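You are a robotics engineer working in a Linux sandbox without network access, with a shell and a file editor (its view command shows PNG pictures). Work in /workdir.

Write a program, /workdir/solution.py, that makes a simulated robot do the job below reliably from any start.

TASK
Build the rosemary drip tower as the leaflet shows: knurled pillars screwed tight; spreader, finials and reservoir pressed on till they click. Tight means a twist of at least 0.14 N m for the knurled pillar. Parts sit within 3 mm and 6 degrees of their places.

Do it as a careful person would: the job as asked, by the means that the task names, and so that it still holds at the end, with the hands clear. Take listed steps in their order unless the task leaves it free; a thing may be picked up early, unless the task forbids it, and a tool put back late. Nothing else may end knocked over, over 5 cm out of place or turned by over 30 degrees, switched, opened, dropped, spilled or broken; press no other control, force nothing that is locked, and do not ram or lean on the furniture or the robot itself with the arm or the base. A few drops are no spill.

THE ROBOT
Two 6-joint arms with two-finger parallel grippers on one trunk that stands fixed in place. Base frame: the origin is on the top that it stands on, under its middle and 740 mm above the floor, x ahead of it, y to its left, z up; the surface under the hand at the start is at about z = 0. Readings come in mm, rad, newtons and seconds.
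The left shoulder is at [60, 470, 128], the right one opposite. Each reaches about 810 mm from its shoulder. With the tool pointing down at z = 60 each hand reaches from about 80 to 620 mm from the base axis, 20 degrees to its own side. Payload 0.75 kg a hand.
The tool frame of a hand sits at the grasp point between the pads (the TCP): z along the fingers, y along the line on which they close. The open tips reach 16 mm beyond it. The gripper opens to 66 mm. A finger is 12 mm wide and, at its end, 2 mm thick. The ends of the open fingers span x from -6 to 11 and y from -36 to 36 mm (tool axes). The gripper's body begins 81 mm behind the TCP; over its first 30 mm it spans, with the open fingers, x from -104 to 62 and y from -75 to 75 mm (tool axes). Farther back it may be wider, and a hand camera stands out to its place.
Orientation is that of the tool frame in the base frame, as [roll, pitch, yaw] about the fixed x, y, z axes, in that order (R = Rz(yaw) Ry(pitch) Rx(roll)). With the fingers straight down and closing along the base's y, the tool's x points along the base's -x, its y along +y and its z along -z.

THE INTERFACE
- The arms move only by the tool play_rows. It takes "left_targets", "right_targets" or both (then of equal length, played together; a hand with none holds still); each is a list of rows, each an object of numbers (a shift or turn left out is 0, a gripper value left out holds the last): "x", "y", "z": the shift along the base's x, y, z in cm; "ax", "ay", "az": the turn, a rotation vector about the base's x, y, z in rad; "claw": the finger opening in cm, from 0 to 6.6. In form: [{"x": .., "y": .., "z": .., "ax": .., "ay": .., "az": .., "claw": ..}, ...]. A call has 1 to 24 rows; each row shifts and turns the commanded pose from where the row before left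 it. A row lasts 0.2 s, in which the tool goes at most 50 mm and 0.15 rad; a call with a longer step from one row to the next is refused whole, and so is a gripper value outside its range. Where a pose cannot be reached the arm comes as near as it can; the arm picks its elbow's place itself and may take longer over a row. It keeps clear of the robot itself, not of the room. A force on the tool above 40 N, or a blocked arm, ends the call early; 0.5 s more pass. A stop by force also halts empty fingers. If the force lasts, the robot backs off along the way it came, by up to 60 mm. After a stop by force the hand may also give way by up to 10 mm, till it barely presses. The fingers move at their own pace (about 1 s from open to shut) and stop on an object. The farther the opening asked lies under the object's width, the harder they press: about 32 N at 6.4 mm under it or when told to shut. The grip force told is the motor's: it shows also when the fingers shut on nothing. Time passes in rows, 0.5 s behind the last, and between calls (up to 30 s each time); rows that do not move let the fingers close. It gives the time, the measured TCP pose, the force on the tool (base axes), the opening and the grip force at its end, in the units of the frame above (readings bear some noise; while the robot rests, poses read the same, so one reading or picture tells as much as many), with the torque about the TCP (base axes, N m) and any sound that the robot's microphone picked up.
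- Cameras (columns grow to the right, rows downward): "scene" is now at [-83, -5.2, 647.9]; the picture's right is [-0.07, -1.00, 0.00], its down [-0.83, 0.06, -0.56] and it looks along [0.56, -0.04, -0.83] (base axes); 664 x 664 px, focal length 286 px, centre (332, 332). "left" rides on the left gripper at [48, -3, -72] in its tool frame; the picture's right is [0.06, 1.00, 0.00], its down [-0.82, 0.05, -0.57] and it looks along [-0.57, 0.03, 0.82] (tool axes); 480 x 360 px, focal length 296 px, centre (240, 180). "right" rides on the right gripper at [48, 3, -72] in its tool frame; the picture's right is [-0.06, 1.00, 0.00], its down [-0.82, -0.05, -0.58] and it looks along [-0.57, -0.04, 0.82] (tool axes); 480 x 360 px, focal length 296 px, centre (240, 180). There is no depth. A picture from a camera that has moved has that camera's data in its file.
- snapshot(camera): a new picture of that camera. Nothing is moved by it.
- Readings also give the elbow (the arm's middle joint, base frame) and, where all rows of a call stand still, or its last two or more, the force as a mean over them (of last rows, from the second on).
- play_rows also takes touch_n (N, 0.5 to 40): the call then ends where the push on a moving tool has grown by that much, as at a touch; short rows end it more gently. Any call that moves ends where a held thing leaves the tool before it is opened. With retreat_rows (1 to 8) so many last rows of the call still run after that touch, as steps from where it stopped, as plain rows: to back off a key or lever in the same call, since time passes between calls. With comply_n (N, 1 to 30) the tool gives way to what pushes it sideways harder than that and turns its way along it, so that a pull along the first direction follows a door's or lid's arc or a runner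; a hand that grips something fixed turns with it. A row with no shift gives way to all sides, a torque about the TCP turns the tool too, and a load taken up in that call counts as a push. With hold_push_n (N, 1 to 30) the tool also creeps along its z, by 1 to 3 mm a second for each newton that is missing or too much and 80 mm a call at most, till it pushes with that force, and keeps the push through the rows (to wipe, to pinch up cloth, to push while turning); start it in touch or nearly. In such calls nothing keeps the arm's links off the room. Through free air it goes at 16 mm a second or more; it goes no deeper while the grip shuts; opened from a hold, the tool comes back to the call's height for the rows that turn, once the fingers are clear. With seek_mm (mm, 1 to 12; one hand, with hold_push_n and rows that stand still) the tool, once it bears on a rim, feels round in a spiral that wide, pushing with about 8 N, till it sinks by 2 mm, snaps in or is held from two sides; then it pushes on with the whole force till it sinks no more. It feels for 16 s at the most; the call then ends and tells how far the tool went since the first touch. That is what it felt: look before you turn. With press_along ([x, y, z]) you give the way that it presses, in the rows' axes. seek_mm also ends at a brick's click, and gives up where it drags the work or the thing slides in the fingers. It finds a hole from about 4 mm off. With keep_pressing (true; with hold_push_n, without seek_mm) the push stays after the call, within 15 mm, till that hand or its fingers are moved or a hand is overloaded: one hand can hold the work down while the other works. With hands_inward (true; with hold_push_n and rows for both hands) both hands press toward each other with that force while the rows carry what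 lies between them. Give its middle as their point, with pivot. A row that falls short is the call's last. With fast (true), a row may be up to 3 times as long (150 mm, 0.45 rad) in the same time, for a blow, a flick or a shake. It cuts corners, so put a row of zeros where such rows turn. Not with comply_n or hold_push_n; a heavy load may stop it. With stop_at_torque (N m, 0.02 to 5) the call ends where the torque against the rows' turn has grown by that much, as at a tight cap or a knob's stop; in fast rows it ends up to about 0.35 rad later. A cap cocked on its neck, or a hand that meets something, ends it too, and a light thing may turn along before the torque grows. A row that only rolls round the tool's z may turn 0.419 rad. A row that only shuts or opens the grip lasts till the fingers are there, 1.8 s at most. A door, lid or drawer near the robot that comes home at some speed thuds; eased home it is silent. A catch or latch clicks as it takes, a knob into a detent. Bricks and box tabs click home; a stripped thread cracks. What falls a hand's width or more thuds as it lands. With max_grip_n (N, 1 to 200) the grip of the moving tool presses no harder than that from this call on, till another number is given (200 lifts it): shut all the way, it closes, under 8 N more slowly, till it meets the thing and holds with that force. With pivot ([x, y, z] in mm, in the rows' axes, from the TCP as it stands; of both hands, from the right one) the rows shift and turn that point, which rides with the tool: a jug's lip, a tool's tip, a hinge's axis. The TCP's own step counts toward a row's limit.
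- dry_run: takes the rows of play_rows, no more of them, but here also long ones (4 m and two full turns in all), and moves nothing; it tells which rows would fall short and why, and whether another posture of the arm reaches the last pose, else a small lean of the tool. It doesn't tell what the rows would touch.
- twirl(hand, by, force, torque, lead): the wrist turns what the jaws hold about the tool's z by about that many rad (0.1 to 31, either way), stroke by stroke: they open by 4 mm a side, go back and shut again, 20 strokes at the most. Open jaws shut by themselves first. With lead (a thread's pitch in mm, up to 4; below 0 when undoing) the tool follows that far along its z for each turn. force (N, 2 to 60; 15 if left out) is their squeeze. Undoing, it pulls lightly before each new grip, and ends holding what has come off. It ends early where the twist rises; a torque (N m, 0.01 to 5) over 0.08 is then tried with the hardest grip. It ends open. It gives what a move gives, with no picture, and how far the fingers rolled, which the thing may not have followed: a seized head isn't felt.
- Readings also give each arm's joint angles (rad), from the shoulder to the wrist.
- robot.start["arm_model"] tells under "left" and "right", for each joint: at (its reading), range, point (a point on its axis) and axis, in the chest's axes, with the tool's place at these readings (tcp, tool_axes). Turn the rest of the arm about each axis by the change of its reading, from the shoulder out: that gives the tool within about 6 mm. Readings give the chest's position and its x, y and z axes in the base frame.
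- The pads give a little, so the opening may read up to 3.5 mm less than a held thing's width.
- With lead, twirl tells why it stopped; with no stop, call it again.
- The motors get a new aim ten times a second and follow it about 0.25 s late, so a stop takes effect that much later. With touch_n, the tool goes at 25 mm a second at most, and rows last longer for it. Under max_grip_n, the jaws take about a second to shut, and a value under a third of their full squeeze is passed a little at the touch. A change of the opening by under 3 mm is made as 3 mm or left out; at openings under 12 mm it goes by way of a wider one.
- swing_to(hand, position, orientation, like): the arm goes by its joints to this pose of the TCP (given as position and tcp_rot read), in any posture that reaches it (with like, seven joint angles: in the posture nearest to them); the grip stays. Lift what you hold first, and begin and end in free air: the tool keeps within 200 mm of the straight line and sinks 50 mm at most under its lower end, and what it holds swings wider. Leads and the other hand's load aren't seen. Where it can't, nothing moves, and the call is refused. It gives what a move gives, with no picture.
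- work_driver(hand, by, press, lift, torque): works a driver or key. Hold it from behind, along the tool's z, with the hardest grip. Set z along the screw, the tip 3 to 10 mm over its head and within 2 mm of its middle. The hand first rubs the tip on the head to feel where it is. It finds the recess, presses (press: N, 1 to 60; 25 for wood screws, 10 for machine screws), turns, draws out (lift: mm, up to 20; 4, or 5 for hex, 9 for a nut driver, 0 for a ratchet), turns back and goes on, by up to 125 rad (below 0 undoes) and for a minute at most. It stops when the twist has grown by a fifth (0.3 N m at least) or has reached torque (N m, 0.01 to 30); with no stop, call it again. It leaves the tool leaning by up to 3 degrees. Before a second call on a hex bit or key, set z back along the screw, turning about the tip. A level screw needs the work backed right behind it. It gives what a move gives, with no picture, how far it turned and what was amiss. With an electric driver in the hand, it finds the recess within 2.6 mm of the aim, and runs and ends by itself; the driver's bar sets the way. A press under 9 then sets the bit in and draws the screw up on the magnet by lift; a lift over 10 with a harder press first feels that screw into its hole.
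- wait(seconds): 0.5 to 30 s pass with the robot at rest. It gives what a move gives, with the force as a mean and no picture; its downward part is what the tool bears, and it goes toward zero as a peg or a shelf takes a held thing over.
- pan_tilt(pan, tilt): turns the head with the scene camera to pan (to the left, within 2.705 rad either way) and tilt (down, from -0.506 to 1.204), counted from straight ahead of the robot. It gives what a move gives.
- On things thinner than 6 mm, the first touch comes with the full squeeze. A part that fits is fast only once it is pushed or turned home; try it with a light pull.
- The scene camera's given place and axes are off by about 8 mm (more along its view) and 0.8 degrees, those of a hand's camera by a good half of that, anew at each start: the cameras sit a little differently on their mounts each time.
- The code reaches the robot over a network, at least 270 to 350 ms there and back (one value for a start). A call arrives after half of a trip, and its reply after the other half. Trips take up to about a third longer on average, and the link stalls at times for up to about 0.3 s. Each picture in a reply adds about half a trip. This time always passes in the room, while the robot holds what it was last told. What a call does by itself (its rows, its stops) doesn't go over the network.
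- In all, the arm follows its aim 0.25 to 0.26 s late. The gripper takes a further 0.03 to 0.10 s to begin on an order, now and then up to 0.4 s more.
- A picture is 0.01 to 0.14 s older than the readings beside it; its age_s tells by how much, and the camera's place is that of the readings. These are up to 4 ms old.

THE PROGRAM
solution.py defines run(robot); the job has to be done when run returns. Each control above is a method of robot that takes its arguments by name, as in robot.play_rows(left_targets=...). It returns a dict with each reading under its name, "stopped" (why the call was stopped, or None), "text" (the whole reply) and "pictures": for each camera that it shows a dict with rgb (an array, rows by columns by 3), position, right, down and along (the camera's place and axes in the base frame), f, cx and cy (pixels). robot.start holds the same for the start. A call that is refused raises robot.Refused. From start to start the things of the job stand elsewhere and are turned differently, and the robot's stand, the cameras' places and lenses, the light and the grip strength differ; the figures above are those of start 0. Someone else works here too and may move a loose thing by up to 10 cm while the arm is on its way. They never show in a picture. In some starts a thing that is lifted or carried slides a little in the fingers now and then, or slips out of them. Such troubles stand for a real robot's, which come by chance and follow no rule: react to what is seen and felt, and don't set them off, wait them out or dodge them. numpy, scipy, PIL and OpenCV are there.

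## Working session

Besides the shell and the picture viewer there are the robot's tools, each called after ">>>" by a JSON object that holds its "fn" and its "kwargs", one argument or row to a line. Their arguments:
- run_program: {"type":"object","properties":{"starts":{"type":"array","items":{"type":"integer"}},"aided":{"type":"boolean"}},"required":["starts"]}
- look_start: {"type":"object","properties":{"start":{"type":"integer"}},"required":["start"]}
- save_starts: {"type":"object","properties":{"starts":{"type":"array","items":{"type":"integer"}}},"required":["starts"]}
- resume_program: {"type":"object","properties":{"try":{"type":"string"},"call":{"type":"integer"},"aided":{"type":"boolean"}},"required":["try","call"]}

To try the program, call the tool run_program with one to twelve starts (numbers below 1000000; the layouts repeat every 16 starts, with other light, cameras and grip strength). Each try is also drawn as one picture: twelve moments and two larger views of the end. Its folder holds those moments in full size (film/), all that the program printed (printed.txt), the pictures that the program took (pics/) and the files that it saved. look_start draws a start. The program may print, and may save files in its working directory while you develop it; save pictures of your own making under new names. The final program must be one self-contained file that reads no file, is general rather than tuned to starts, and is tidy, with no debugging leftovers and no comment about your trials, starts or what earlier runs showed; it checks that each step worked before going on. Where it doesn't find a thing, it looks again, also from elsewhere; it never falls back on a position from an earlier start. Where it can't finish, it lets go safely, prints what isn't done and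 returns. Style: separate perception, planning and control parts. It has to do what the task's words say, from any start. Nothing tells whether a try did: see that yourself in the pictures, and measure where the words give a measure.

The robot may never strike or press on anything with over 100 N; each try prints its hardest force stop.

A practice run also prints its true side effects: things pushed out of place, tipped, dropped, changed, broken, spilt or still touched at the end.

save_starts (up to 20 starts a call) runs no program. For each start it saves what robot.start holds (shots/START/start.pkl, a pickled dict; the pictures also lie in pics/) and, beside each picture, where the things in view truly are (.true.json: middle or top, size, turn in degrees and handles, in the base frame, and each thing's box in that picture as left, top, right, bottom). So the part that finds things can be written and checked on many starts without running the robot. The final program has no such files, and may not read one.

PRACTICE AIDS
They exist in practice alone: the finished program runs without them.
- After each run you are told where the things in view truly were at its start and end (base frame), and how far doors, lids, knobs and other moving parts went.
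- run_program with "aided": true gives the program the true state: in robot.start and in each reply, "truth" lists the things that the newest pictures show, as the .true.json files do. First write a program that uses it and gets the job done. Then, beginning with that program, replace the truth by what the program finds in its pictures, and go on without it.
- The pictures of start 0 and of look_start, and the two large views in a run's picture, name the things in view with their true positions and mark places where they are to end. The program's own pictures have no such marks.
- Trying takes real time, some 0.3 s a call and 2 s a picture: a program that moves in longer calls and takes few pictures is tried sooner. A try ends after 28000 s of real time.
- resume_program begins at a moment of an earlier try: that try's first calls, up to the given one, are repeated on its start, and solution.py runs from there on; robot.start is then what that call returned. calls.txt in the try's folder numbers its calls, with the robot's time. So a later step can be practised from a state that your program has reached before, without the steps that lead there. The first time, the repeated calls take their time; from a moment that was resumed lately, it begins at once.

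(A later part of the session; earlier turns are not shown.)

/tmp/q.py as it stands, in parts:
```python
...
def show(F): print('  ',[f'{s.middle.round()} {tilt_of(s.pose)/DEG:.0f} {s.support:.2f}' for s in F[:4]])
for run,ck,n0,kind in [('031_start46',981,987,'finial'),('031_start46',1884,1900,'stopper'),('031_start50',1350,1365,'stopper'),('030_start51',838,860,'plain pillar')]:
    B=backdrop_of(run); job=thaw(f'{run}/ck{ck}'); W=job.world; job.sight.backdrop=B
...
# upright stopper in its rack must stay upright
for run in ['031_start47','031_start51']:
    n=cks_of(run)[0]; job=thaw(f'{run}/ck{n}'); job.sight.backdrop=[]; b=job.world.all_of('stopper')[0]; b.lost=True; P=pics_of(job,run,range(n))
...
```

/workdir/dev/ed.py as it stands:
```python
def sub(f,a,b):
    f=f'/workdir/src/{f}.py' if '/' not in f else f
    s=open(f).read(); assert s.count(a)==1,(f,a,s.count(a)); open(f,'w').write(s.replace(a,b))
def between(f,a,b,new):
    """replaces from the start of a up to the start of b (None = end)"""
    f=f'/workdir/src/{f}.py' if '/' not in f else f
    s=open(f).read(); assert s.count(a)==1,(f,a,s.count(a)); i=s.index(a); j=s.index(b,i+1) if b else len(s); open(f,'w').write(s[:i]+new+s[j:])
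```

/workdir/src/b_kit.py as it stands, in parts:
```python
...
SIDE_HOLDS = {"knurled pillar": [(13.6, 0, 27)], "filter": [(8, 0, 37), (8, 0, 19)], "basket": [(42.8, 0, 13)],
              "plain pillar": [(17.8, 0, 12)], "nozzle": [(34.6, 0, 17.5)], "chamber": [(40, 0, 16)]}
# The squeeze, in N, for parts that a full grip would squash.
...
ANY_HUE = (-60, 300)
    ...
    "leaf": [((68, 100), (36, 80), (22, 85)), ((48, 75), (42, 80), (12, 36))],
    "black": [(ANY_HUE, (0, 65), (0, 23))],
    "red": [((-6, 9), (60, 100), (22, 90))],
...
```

```bash
cd /workdir; cat > /tmp/e.py <<'E'
from ed import *
sub('b_kit','''"chamber": [(40, 0, 16)]}''','''"chamber": [(40, 0, 16)],
              "stopper": [(17.8, 0, 8.5)]}''')
sub('b_kit','''"black": [(ANY_HUE, (0, 65), (0, 23))],''','''"black": [(ANY_HUE, (0, 65), (0, 23))],''')
E
cd dev; PYTHONPATH=. python3 /tmp/e.py; cd ..; head -4 runs/031_start51/out.txt | cut -c1-100; sed -i "s/\[('031_start46',981,987,'finial'),/[/; s/,('030_start51',838,860,'plain pillar')\]/]/; s/\['031_start47','031_start51'\]/['030_start51']/" /tmp/q.py; python3 /tmp/q.py; for s in 47 48 49 51; do echo "## $s"; grep "Trying\|nowhere\|limit at\|blocked\|cost.*False\|  tower" runs/031_start$s/out.txt | grep -v "again: left" | cut -c1-120; done
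```

```text
   inspect plain pillar [293.4 108.2  58.1] [293.6 108.2  58. ] 0 0.76 [293.3 108.2  58.1] 0 0.76
== saucer 0 call 67 cpu 13
    look 69 0.78/1.00 err [0. 0. 0.] tilt 0/0 z 0.0 pla84 dar81 pla87
saucer right 0 cost 10.3 True
031_start46 stopper
   ['[ 409. -203.   51.] 180 0.67', '[ 409. -204.   52.] 180 0.65']
   ['[ 409. -204.   52.] 180 0.62', '[ 409. -204.   51.] 180 0.62']
None
(np.float64(35.39281783733631), np.float64(120.00717370243049), np.float64(150.0), array([ 100.24, -220.  ,   20.18])) 10.54886507987976
031_start50 stopper
   ['[ 444. -679.   10.] 85 0.74', '[ 415. -615.   38.] 92 0.35']
   ['[ 444. -679.   12.] 180 0.63', '[ 444. -679.   13.] 180 0.63', '[ 444. -678.   13.] 180 0.63']
None
(np.float64(40.083383446077484), np.float64(134.9996793310434), np.float64(135.0), array([  97.68, -180.  ,   19.11])) 9.514357089996338
   ['[ 351. -363.   39.] 0 0.90', '[ 352. -363.   41.] 12 0.86']
   ['[ 350. -362.   40.] 0 0.75', '[ 350. -362.   41.] 0 0.70']
## 47
Trying DROP ('beaker', 0)
Trying again: row 3 (row 3: the arm would meet the robot's body; short by 4.0 mm and 0.052 rad).
Trying again: row 2 (row 2: the arm would meet the robot's body; short by 13.0 mm and 0.0 rad).
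Trying BASE SHIFT ('dark shelf', 0) [69.9 53.5  0. ]
  tower [329.4  47.   17. ] 0.00 [260.   -6.1  17. ] 0.50 [540. 388.  17.] 0.00 [796. 320.  17.] 0.00 [-152.    8.   17.
Trying DROP ('chamber', 0)
Trying DROP ('plain pillar', 0)
Trying again: no plain pillar can be reached.
Trying DROP ('finial', 1)
Trying again: the finial does not go in.
Trying again: something is in the hand's way.
Trying DROP ('lid', 0)
## 48
Trying DROP ('saucer', 0)
Trying DROP ('dark shelf', 0)
Trying again: the spreader is not where it should be.
Trying DROP ('spreader', 0)
Trying BASE SHIFT ('plain pillar', 0) [ 8.8 35.2  0. ]
  tower [235.1  -3.6  17. ] 0.00 [226.5 -38.5  17. ] 0.26 [ 620. -308.   17.] 0.00 [ 748. -452.   17.] 0.00 [ 784. -412.
  tower [235.1  -3.6  17. ] 0.00 [226.5 -38.8  17. ] 0.27 [-152.    8.   17.] 0.00
Trying again: the tower is nowhere to be seen.
  tower [235.1  -3.6  17. ] 0.00 [226.6 -38.6  17. ] 0.26 [ 300. -740.   17.] 0.00 [-152.    8.   17.] 0.00 [716. 764.  
  tower [235.1  -3.6  17. ] 0.00 [226.  -38.7  17. ] 0.30 [-152.    8.   17.] 0.00
Trying DROP ('finial', 0)
Trying again: the right hand finds no free way.
Trying DROP ('reservoir', 0)
Trying again: row 4 (row 4: the arm would meet the robot's body; short by 6.0 mm and 0.0 rad).
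   ! 1447 [('stopped', 'stopped in row 2 (right hand): the force on the tool passed its limit at 40 N (the readings are 
## 49
Trying BASE SHIFT ('knurled pillar', 1) [-43.   49.5   0. ]
  tower [255.2  29.   17. ] 0.00 [298.4 -21.1  17. ] 0.61 [ 760. -524.   17.] 0.00 [ 484. -264.   17.] 0.00 [ 800. -320.
Trying DROP ('knurled pillar', 1)
Trying DROP ('basket', 0)
Trying again: the basket did not go home.
Trying again: the basket did not go home.
Trying again: the basket did not go home.
Trying again: the basket did not go home.
   ! 806 [('stopped', 'stopped in row 2 (right hand): the force on the tool passed its limit at 40 N (the readings are f
Trying again: the basket did not go home.
   ! 839 [('stopped', 'stopped in row 2 (right hand): the force on the tool passed its limit at 40 N (the readings are f
Trying again: no plain pillar can be reached.
Trying DROP ('pale shelf', 0)
Trying again: stopped in row 5 (right hand): the held thing left the tool; the commanded pose is now the measured one.
Trying DROP ('ring', 0)
## 51
Trying DROP ('beaker', 0)
Trying BASE SHIFT ('knurled pillar', 0) [12.9 76.1  0. ]
  tower [235.4  42.5  17. ] 0.00 [222.5 -32.9  17. ] 0.61 [ 748. -552.   17.] 0.00 [ 736. -656.   17.] 0.00 [-148.   32.
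Trying DROP ('chamber', 0)
Trying DROP ('plain pillar', 0)
Trying DROP ('finial', 1)
Trying DROP ('lid', 0)
```

```bash
cd /workdir; sed -n '/^== basket/,/^== spreader/p' runs/031_start49/out.txt | grep -v "aside\|^   press [0-9]* \[" | cut -c1-200 | sed -n 9,48p; grep -B4 -A4 "no plain pillar can" runs/031_start49/out.txt | cut -c1-140;  grep -B6 -A3 "again: stopped in row 5" runs/031_start49/out.txt | cut -c1-120; grep -B6 -A3 "again: stopped in row 6" runs/030_start50/out.txt | cut -c1-120
```

```text
   ! 563 [('heard', 'thud')]
Trying again: left.
   inspect basket [ 47.9 339.4  17.8] [ 48.8 337.5  16.6] 0 0.59 [ 48.7 337.7  17.7] 0 0.59
basket left 15 cost 7.2 True
    look 584 0.53/1.00  
    look 586 0.55/1.00  
  width 41.8 42.8 [-0.5  1.3 -0.8] 29.8
    look 592 0.55/0.80 err [2.3 0.5 0.1] tilt 0/180 z 34.0 
  place cost 6.2 [-1.1  0.5  1.1 -0.1  1.4 -2.6]
    look 595 0.57/0.78 err [ 0.1  0.1 -0.1] tilt 0/179 z 194.0 dar72 bas72 pal102 cha83 knu66
    look 598 0.54/0.78 err [ 0.1  1.  -0.9] tilt 0/180 z 174.0 dar77 bas72 pal104 cha82 fil26 knu57
      lower 0.2,1.2,44.3/-2 -0.4,0.4,41.9/-2 0.4,1.2,42.3/-1 -0.5,0.6,46.0/2 -0.2,1.3,46.2/3 -0.3,2.1,44.4/3 0.5,1.7,41.2/2 0.8,1.5,41.1/3 0.6,1.5,39.2/3 0.5,1.6,39.1/3 0.2,2.4,39.0/4 0.2,2.4,39.0/6 0
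    tap [0. 0.] [ 0.5  2.9 20.7]
    look 644 0.58/1.00 err [ 1.   0.3 -1.1] tilt 0/179 z 141.0 dar78 bas74 pal102 cha70 fil9 knu61
  seated [-0.7  0.2 20.7] 0.2
  press with right 8
    look 647 0.58/0.95 err [ 1.2  0.3 -1. ] tilt 0/179 z 141.0 dar78 bas77 cha77 pal93 knu77
      lower -0.4,0.1,28.6/1 -0.2,0.1,24.8/0 -0.3,0.1,23.8/0 -0.2,0.5,21.7/0 -0.3,0.4,21.7/1 -0.3,0.4,21.7/2 -0.5,0.1,21.9/3 -0.5,-0.3,21.9/4
Trying again: the basket did not go home.
  press with right 8
    look 679 0.54/0.79 err [ 0.4 -0.9  0.9] tilt 0/178 z 130.0 dar84 bas77 cha85 fil55 pal96 knu78
      lower -0.4,-1.1,15.7/-1 -0.6,-1.2,17.3/1 -0.5,-1.1,19.9/3 -1.6,-2.3,20.2/4 -1.5,-2.2,20.3/4
Trying again: the basket did not go home.
  press with right 8
    look 711 0.53/0.80 err [ 0.  -2.3 -0. ] tilt 0/178 z 128.0 dar84 bas73 cha87 pal94 knu75
      lower -0.6,0.4,14.7/-0 -0.5,0.6,13.2/0 -0.5,0.6,10.9/-0 -0.3,0.7,9.8/0 -0.2,0.9,9.6/1 -0.2,1.0,9.6/2 -0.3,1.0,9.6/2 -0.2,1.0,9.7/3
Trying again: the basket did not go home.
  press with right 8
    look 745 0.49/0.71 err [ 0.3 -2.1  1. ] tilt 0/177 z 121.0 dar83 bas74 cha88 fil36 pal92 knu74
      lower -0.2,0.2,11.8/1 -1.2,-0.1,12.1/1 -1.2,0.2,12.6/3 -1.1,0.1,10.4/2 -1.3,0.1,8.0/2 -1.0,0.8,8.0/3 -0.4,0.5,6.6/3 -0.6,0.0,5.1/3 -0.2,0.3,3.5/3 -0.1,0.4,3.5/4 -0.1,0.6,3.5/4 -0.0,0.6,3.5/4 -0.
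Trying again: the basket did not go home.
  press with right 8
    look 784 0.61/0.71 err [ 0.3 -1.8  0.3] tilt 0/177 z 120.0 dar78 cha84 fil49 knu65 pal93
      lower -0.8,-1.0,5.9/-1 -0.6,-1.1,2.8/-1 -0.4,-0.6,2.4/-1 -0.5,-0.4,2.4/0 -0.5,-0.4,2.4/1 -0.6,-0.4,2.4/2 -0.5,-0.4,2.5/3
   ! 806 [('stopped', 'stopped in row 2 (right hand): the force on the tool passed its limit at 40 N (the readings are from after the stop); the commanded pose is now the measured one')]
Trying again: the basket did not go home.
  press with right 0
    look 815 0.64/0.72 err [ 0.1 -0.5 -0.2] tilt 0/177 z 120.0 dar80 bas71 knu60 cha83 fil22 knu77 pal92
      lower 0.1,-0.0,7.9/-0 -0.2,0.2,6.4/-0 -0.3,0.0,4.6/-0 -0.2,-0.3,2.3/-0 0.2,0.5,2.2/0 0.2,0.6,2.1/1 0.0,0.1,1.9/2 -0.4,-0.1,2.2/3
   ! 839 [('stopped', 'stopped in row 2 (right hand): the force on the tool passed its limit at 40 N (the readings are from after the stop); the commanded pose is now the measured one')]
    look 935 0.72/1.00 err [0.3 0.6 0.6] tilt 0/0 z 116.0 dar89
  seated [ 0.3 -0.2  0.1] 0.1
== plain pillar 1 call 935 cpu 86
    look 938 0.58/0.65 err [0. 0. 0.] tilt 0/0 z 0.0 dar77 knu59 pal73 pla71 cha41 knu70
Trying again: no plain pillar can be reached.
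   inspect plain pillar [464.7 -22.8   7.4] [438.1 -16.5  31. ] 110 0.39 [453.6 -27.3  34.8] 106 0.25
   inspect plain pillar [357.5  80.6   8.1] [357.5  81.1   8.5] 89 0.62 [357.6  81.    8. ] 89 0.62
plain pillar left 80 cost 35.5 True
    look 1012 0.56/1.00 err [ 1.  -0.6 -0.7] tilt 90/90 z -2.0 bas50 knu56 rin82
    look 1138 0.73/1.00 err [-0.   0.6 -0. ] tilt 0/0 z 0.0 
    look 1140 0.74/1.00 err [-0.   0.6 -0. ] tilt 0/0 z 0.0 
  width 18.0 18.7 [ 0.5 -0.3  0.4] 30.0
    look 1148 0.74/0.55 err [ 0.2  1.7 -0. ] tilt 0/1 z 34.0 
  place cost 5.7 [ 1.   0.2  1.4 -0.   1.4 -0. ]
   ! 1149 [('stopped', 'stopped in row 5 (right hand): the held thing left the tool; the commanded pose is now the measu
Trying again: stopped in row 5 (right hand): the held thing left the tool; the commanded pose is now the measured one.
A view is left out: there is no room for the camera.
A view is left out: there is no room for the camera.
A view is left out: there is no room for the camera.
    look 393 0.63/0.55 err [0. 0. 0.] tilt 0/0 z 0.0 dar78 pal71 knu67 knu68 bea81 sau72 spr60
dark shelf right 0 cost 6.2 True
    look 396 0.78/0.70 err [0.2 0.8 0. ] tilt 0/0 z 12.0 bas41 pal83 pla88 pla92
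    look 398 0.78/0.70 err [0.2 0.8 0. ] tilt 0/0 z 12.0 bas32 pal82 fin95
  width 55.0 55.8 [ 0.5 -0.7 -0.2] 33.2
   ! 405 [('stopped', 'stopped in row 6 (right hand): the held thing left the tool; the commanded pose is now the measur
Trying again: stopped in row 6 (right hand): the held thing left the tool; the commanded pose is now the measured one.
   inspect dark shelf [ 329.  -142.    16.1] [ 329.2 -142.1   16.2] 0 0.80 [ 329.2 -142.1   16.2] 0 0.80
dark shelf right 0 cost 5.7 True
    look 428 0.74/0.70 err [-0.  -0.3  0. ] tilt 0/0 z 12.0 bas18 pal83 res87
```

```bash
cd /workdir && ls && cat fin && cat mk && grep -n "GONE" src/*.py && wc -l src/*.py
```

```text
dev
fin
mk
pics
runs
shots
sol_v025.py
solution.py
src
start0
#!/usr/bin/env python3
# final build: src/*.py without dev lines -> solution.py
import glob,ast,re
out=[]
for f in sorted(glob.glob('/workdir/src/*.py')):
    L=[l for l in open(f).read().splitlines() if not l.strip().startswith('say(') and not l.rstrip().endswith('# dev')]
    out.append('\n'.join(L).strip('\n'))
txt='\n\n\n'.join(out)+'\n'; ast.parse(txt)
open('/workdir/solution.py','w').write(txt)
print(len(txt.splitlines()),'lines; longest',max(map(len,txt.splitlines())))
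#!/bin/bash
# mk [resume-checkpoint] [stop-kind] : dev build
cd /workdir; { echo "import os; os.environ['OPENBLAS_NUM_THREADS']='1'"; cat src/*.py; echo "RESUME='${1:+/workdir/runs/$1.pkl}'; STOP='$2'; KEEP=${KEEP:-1}"; cat dev/tail.py $EXP; } > solution.py; python3 -c "import ast;ast.parse(open('solution.py').read())"
src/g_sight.py:5:SURE, SEEN, FAINT, GONE = 0.6, 0.52, 0.36, 0.28
src/g_sight.py:130:            if weights.sum() > 65 and np.average(supports, weights=weights) < GONE / 2:
src/g_sight.py:193:        if best.support > GONE:
src/j_job.py:169:    def expect(self, body, *slacks, least=GONE):
src/j_job.py:182:        self.expect(body, PART_SLID, least=GONE if body.inspected else SEEN - 0.1)
src/j_job.py:391:        if seat.holds(body) and match and match.support > GONE:
src/j_job.py:396:        if sighting.support < GONE or not seat.holds(sighting):
src/j_job.py:427:        if sighting.support < GONE or tilt_of(sighting.pose) > 3.5 * DEG or sighting.pose[2, 3] > seat.pose[2, 3] + 1.2:
   261 src/a_geometry.py
   150 src/b_kit.py
    74 src/c_arm.py
   227 src/d_picture.py
   211 src/e_world.py
   188 src/f_find.py
   252 src/g_sight.py
   362 src/h_plan.py
   212 src/i_control.py
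   481 src/j_job.py
  2418 total
```

```bash
cd /workdir && cat src/g_sight.py
```

```text
# ======================================================================================
# Perception: keeping the world in step with the pictures
# ======================================================================================

SURE, SEEN, FAINT, GONE = 0.6, 0.52, 0.36, 0.28
HEAD_DOUBT, BASE_DOUBT = covariance(9, 9, 0.015, 0.015), covariance(12, 0, 0, 0.03)
SEATED = covariance(0.7, 0.4, 0.004, 0.004)
# By how much things may have moved since they were last seen.
JOSTLED, BASE_SLID, PART_SLID = covariance(1.5, 0, 0, 0.015), covariance(4, 0, 0, 0.05), covariance(6, 1, 0.01, 0.05)
ASKEW, FAR_ASKEW = covariance(2, 3, 0.08, 0.03), covariance(5, 7, 0.25, 0.05)
SEARCH_ORDER = ("dark shelf", "pale shelf", "plain pillar", "plain pillar", "knurled pillar", "knurled pillar",
                "stopper", "nozzle", "basket", "reservoir", "chamber", "beaker", "saucer", "lid", "ring",
                "finial", "finial", "spreader", "filter")
# Where the parts stand in their holders.
HOLDER_PLACES = {"board": [("plain pillar", 75, -70), ("plain pillar", 0, -70),
                           ("knurled pillar", 75, 0), ("knurled pillar", 75, 70)],
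                 "rack": [("nozzle", 0, 0), ("stopper", 60, 0)],
                 "rails": [("dark shelf", 0, 0), ("pale shelf", 0, 76)]}


def slipped_poses(body):
    """Where a held part may be after it slid or swung between the pads."""
    tool = body.carrier.pose
    slid = [raised(body.pose, height) for height in (-7, -14, -21, 7, 14)]
    return slid + [tool @ pose(R=rot_y(a * DEG)) @ inverse(tool) @ body.pose for a in (-15, 15, -30, 30, -45, 45)]


class Sight:
    def __init__(self, robot, world):
        self.robot, self.world = robot, world
        self.wood = dict.fromkeys((*SIDES, "scene"), WOOD)
        self.mounts, self.backdrop = {side: [] for side in SIDES}, []
        self.told_mounts = {side: inverse(Picture(robot.start["pictures"][side], WOOD).pose) @ read_pose(robot.start, side)
                            for side in SIDES}
        self.head = world.add("head", Picture(robot.start["pictures"]["scene"], WOOD).pose, HEAD_DOUBT)
        self.head.mount = np.eye(4)
        world.add("pole", np.eye(4), 0)
        for side in SIDES:
            world.add("arm stand", pose(SHOULDER[side] * LEVEL), 0)

    def turn_head(self, pan, tilt):
        self.robot.pan_tilt(pan=pan, tilt=tilt)
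        self.world.put(self.head, Picture(self.robot.snapshot(camera="scene")["pictures"]["scene"], WOOD).pose, HEAD_DOUBT)

    def take(self, camera):
        shot = self.robot.snapshot(camera=camera)["pictures"][camera]
        self.wood[camera] = wood_colour(shot["rgb"], self.wood[camera])
        picture = Picture(shot, self.wood[camera])
        picture.holder = self.world.hands.get(camera, self.head)
        if camera in SIDES:
            self.note_fingers(picture, picture.holder)
        picture.pose = picture.holder.pose @ picture.holder.mount
        return picture

    def note_fingers(self, picture, hand):
        """The first pictures of the open fingers tell how the camera sits on the hand."""
        self.world.move_hand(hand, joints_for(hand.side, picture.pose @ self.told_mounts[hand.side]))
        picture.q, mounts = hand.q, self.mounts[hand.side]
        if len(mounts) < 9 and (match := match_fingers(picture, forward(hand.side, hand.q), hand.opening)):
            mounts.append(inverse(match.pose) @ picture.pose)
            hand.mount = nudged(mounts[0], np.median([difference(mount, mounts[0]) for mount in mounts], 0))
        picture.pose = hand.mount
        for finger in finger_points(FINGER_COVER, hand.opening):
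            picture.cover(finger)

    def match(self, picture, body, start, slack=0):
        picture.pose = picture.holder.pose @ picture.holder.mount
        M = lever(np.eye(3), body.pose[:3, 3] - body.middle)
        spread = self.world.doubt(body, picture.holder) + M @ (slack + np.zeros((6, 6))) @ M.T
        return match_shape(picture, body.shape, start, spread,
                           self.world.screens(picture, body.middle, body.shape.reach, body))

    def track(self, picture, body, *slacks):
        """Learns from the body's match. It also tries whether the body has moved by as much as each slack."""
        match, change = self.match(picture, body, body.pose), None
        guesses = [(body.pose, slack) for slack in slacks]
        if slacks and body.carrier is picture.holder and match and match.support < SEEN:
            guesses += [(T, ASKEW) for T in slipped_poses(body)]
        for start, slack in guesses if match else ():
            moved = self.match(picture, body, start, slack)
            if moved and moved.share > 0.35 and moved.support > max(SEEN - 0.08, match.support + (0.03 if change else 0.08)):
                match, change = moved, (start, slack)
        if change:
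            body.local = inverse(body.frame) @ change[0]
            self.world.loosen(body, change[1], pose(body.middle))
        if match and match.support > SEEN - 0.16 * match.share and match.count >= 20:
            self.world.learn_match(body, picture.holder, match)
            picture.pose = picture.holder.pose @ picture.holder.mount
        return match

    def in_view(self, picture, farthest):
        """The kit's parts that may show in a picture, those that look largest first."""
        rated = []
        for body in self.world.present():
            depth = picture.depth(body.middle)
            size = picture.focal * body.shape.reach / depth
            inside = np.all(abs(picture.project(body.middle) - picture.centre) < picture.size / 2 + size / 2)
            if body.kind in (*SEARCH_ORDER, "base") and 30 < depth < farthest and inside:
                rated.append((size, body))
        return [body for _, body in sorted(rated, key=lambda pair: -pair[0])]

    def review(self, pictures, bodies=None):
        """Learns from pictures that were taken earlier."""
        now = {hand: hand.q for hand in self.world.hands.values()}
        for picture in pictures:
            if picture.holder in now:
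                self.world.move_hand(picture.holder, picture.q)
            picture.pose = picture.holder.pose @ picture.holder.mount
            for body in self.in_view(picture, 520 if picture.holder in now else 1000):
                if bodies is None or body in bodies:
                    self.track(picture, body)
        for hand, q in now.items():
            self.world.move_hand(hand, q)

    def look(self, side, focus, *slacks):
        return self.study(self.take(side), focus, *slacks)

    def study(self, picture, focus, *slacks):
        """Learns from a fresh picture, and gives the match of the body in focus.

        Other things on the table that ought to show well and don't become doubtful; the tower is judged as a whole.
        """
        evidence = {}
        for body in [body for body in self.in_view(picture, 400) if body is not focus][:7]:
            match = self.track(picture, body, *[BASE_SLID] * (body.kind == "base"))
            if match and not body.root.carrier:
                evidence.setdefault(body.root, []).append((match.support, match.count * (1.6 if match.share > 0.6 else 1)))
        for thing, matches in evidence.items():
            supports, weights = np.transpose(matches)
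            if weights.sum() > 65 and np.average(supports, weights=weights) < GONE / 2:
                thing.doubtful = True
        return self.track(picture, focus, *slacks)

    def find(self, pictures, kind, floors, toppled=False, near=None):
        """The sightings of a kind at places that no known thing takes, the best first."""
        spots, backdrop = [], self.backdrop if near is None else []
        for floor in floors:
            places = (T for T in likely_places(self.world, pictures, kind, floor, backdrop)
                      if near is None or flat_distance(T[:3, 3], near) < 45
                      if floor < 5 or abs(self.world.floors(kind, T[:3, 3]) - floor).min() < 3)
            spots += [T for T in itertools.islice(places, 12 if toppled else 8)
                      if not any(np.linalg.norm((T - spot)[:3, 3]) < 9 for spot in spots)]
        found = [sighting_at(self.world, pictures, kind, spot, toppled) for spot in spots]
        found = [s for s in found if s.support and not any(clashes(s, body) for body in self.world.present())]
        return sorted((s for s in found if not is_mirage(self.world, backdrop, s)), key=lambda s: -s.support)

    def keep_backdrop(self, pictures):
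        """Keeps pictures with all parts blanked out, to tell later on what is new on the table."""
        for picture, body in itertools.product(pictures, self.world.present()):
            corners = apply(body.pose, np.vstack([solid.corners for solid in body.shape.solids]))
            corners += 3 * unit(corners - body.middle)
            if body.kind in (*SEARCH_ORDER, "base") and picture.depth(corners).min() > 20:
                picture.cover(corners[cv2.convexHull(np.float32(picture.project(corners)), returnPoints=False)[:, 0]])
        self.backdrop = pictures

    def reconsider(self, pictures, body, rivals):
        """The sighting that the pictures support best: at the body's own pose, or else near a rival pose."""
        views = best_views(self.world, pictures, body.middle, body.shape.reach, body)
        own = weigh(views, body.kind, body.pose, SEATED)
        others = [weigh(views, body.kind, T, FAR_ASKEW) for T in rivals]
        say("  reconsider", *[f"{s.support:.2f} {difference(s.pose, body.pose)[:3]} {tilt_of(s.pose) / DEG:.0f}" for s in [own, *others]])
        return max([own, *others], key=lambda sighting: sighting.support + 0.06 * (sighting is own))

    def measure(self, pictures, body):
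        """The body's pose as these pictures alone have it."""
        views = best_views(self.world, pictures, body.middle, body.shape.reach, body)
        sighting = body
        for _ in range(2):
            sighting = weigh(views, body.kind, sighting.pose, ASKEW)
            say("  lean", len(views), round(sighting.support, 2), sighting.pose[:2, 2] / DEG, difference(sighting.pose, body.pose)[:3], [t["tilt"] for t in self.robot.last.get("truth") or [] if "stopper" in t["name"]])
        return sighting

    def find_base(self, picture):
        found = self.find([picture], "base", [0])
        if found and found[0].support > FAINT:
            return self.world.add("base", on_table(found[0].pose), BASE_DOUBT)

    def find_tower(self, pictures, base):
        """Tries the base, with all that stands on it, where it was and at each likely place; tells whether it shows."""
        before, found = base.pose, []
        base.lost = True
        spots = [before, *itertools.islice(likely_places(self.world, pictures, "base", 0, self.backdrop), 4)]
        base.lost = False
        for spot in spots:
            base.local = nearest_spin("base", spot, before)
            for spread in (covariance(10, 1, 0.002, 0.1), BASE_SLID):
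                views = best_views(self.world, pictures, base.middle, base.shape.reach, base)
                sighting = weigh(views, "base", base.pose, spread)
                base.local = on_table(sighting.pose)
            found.append(sighting)
        say("  tower", *[f"{s.middle} {s.support:.2f}" for s in found])
        base.local, best = before, max(found, key=lambda sighting: sighting.support)
        if best.support > GONE:
            self.world.put(base, on_table(best.pose), BASE_SLID)
        return not base.doubtful

    def find_leaflet(self, picture):
        """The leaflet is the sheet of paper nearest to straight ahead; its lower edge rests on the table."""
        paper = cv2.morphologyEx(np.uint8(likeness(picture.rgb, "paper") > 0.5), cv2.MORPH_CLOSE, np.ones((3, 3)))
        paper = cv2.morphologyEx(np.uint8(ndimage.binary_fill_holes(paper)), cv2.MORPH_OPEN, np.ones((25, 25)))
        feet = []
        for contour in cv2.findContours(paper, cv2.RETR_EXTERNAL, cv2.CHAIN_APPROX_NONE)[0]:
            middle = picture.on_level(contour[:, 0].mean(0), 135)
            if cv2.contourArea(contour) > 4000 and middle[0] > 300:
                feet.append((middle[0] - 78, middle[1], 0))
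        if feet:
            T = pose(min(feet, key=lambda foot: abs(foot[1])), rot_y(30 * DEG))
            match = match_shape(picture, SHAPES["leaflet"], T, covariance(25, 1, 0.01, 0.02))
            return self.world.add("leaflet", match.pose if match else T, covariance(12, 1, 0.01, 0.02))

    def add_holders(self):
        """Puts each holder under those of its parts that have been found."""
        for holder, places in HOLDER_PLACES.items():
            pairs = [(np.array([x, y, 0]), body.pose[:3, 3] * LEVEL)
                     for kind, x, y in places for body in self.world.all_of(kind)]
            guesses = [pose(there, rot_z(heading_of(yonder - there) - heading_of(b - a))) @ pose(-a)
                       for (a, there), (b, yonder) in itertools.combinations(pairs, 2)
                       if flat_distance(a, b) > 1 and abs(flat_distance(a, b) - flat_distance(there, yonder)) < 6]
            if guesses and not self.world.all_of(holder):
                self.world.add(holder, min(guesses, key=lambda T: sum(min(flat_distance(apply(T, a), there), 10)
                                                                      for a, there in pairs)), 0)

    def take_stock(self, pictures):
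        """Adds all parts to the world; those that no picture shows well count as lost."""
        missed = []
        for kinds in (SEARCH_ORDER[:8], SEARCH_ORDER[8:]):
            new = []
            for kind in kinds:
                found = self.find(pictures, kind, [HOLDER_HEIGHTS.get(kind, 2)])
                if found and found[0].support > SEEN:
                    new.append(self.world.add(kind, *self.settled(found[0])))
                    new[-1].doubtful = found[0].support < SURE or self.world.doubt(new[-1])[2, 2] > 0.5
                else:
                    missed.append(kind)
            self.review(pictures, new)
            self.add_holders()
        for kind in missed:
            self.world.add(kind, np.eye(4), 0).lost = True

    def settled(self, sighting):
        """The pose and covariance of a sighted part, stood on the floor that it is about level with."""
        T, shape = sighting.pose, SHAPES[sighting.kind]
        floors = self.world.floors(sighting.kind, sighting.middle)
        if tilt_of(T) < 9 * DEG:
            T = upright(pose(sighting.middle, T[:3, :3])) @ pose(-shape.middle)
        rises = floors - min(apply(T, solid.corners)[:, 2].min() for solid in shape.solids)
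        rise, level = rises[abs(rises).argmin()], tilt_of(T) < 0.01
        rests = abs(rise) < 5
        return raised(T, rise * rests), covariance(4, (0.2 if level else 1) if rests else 3, 0.002 if level else 0.08,
                                                   0 if level and shape.round else 0.08)
```

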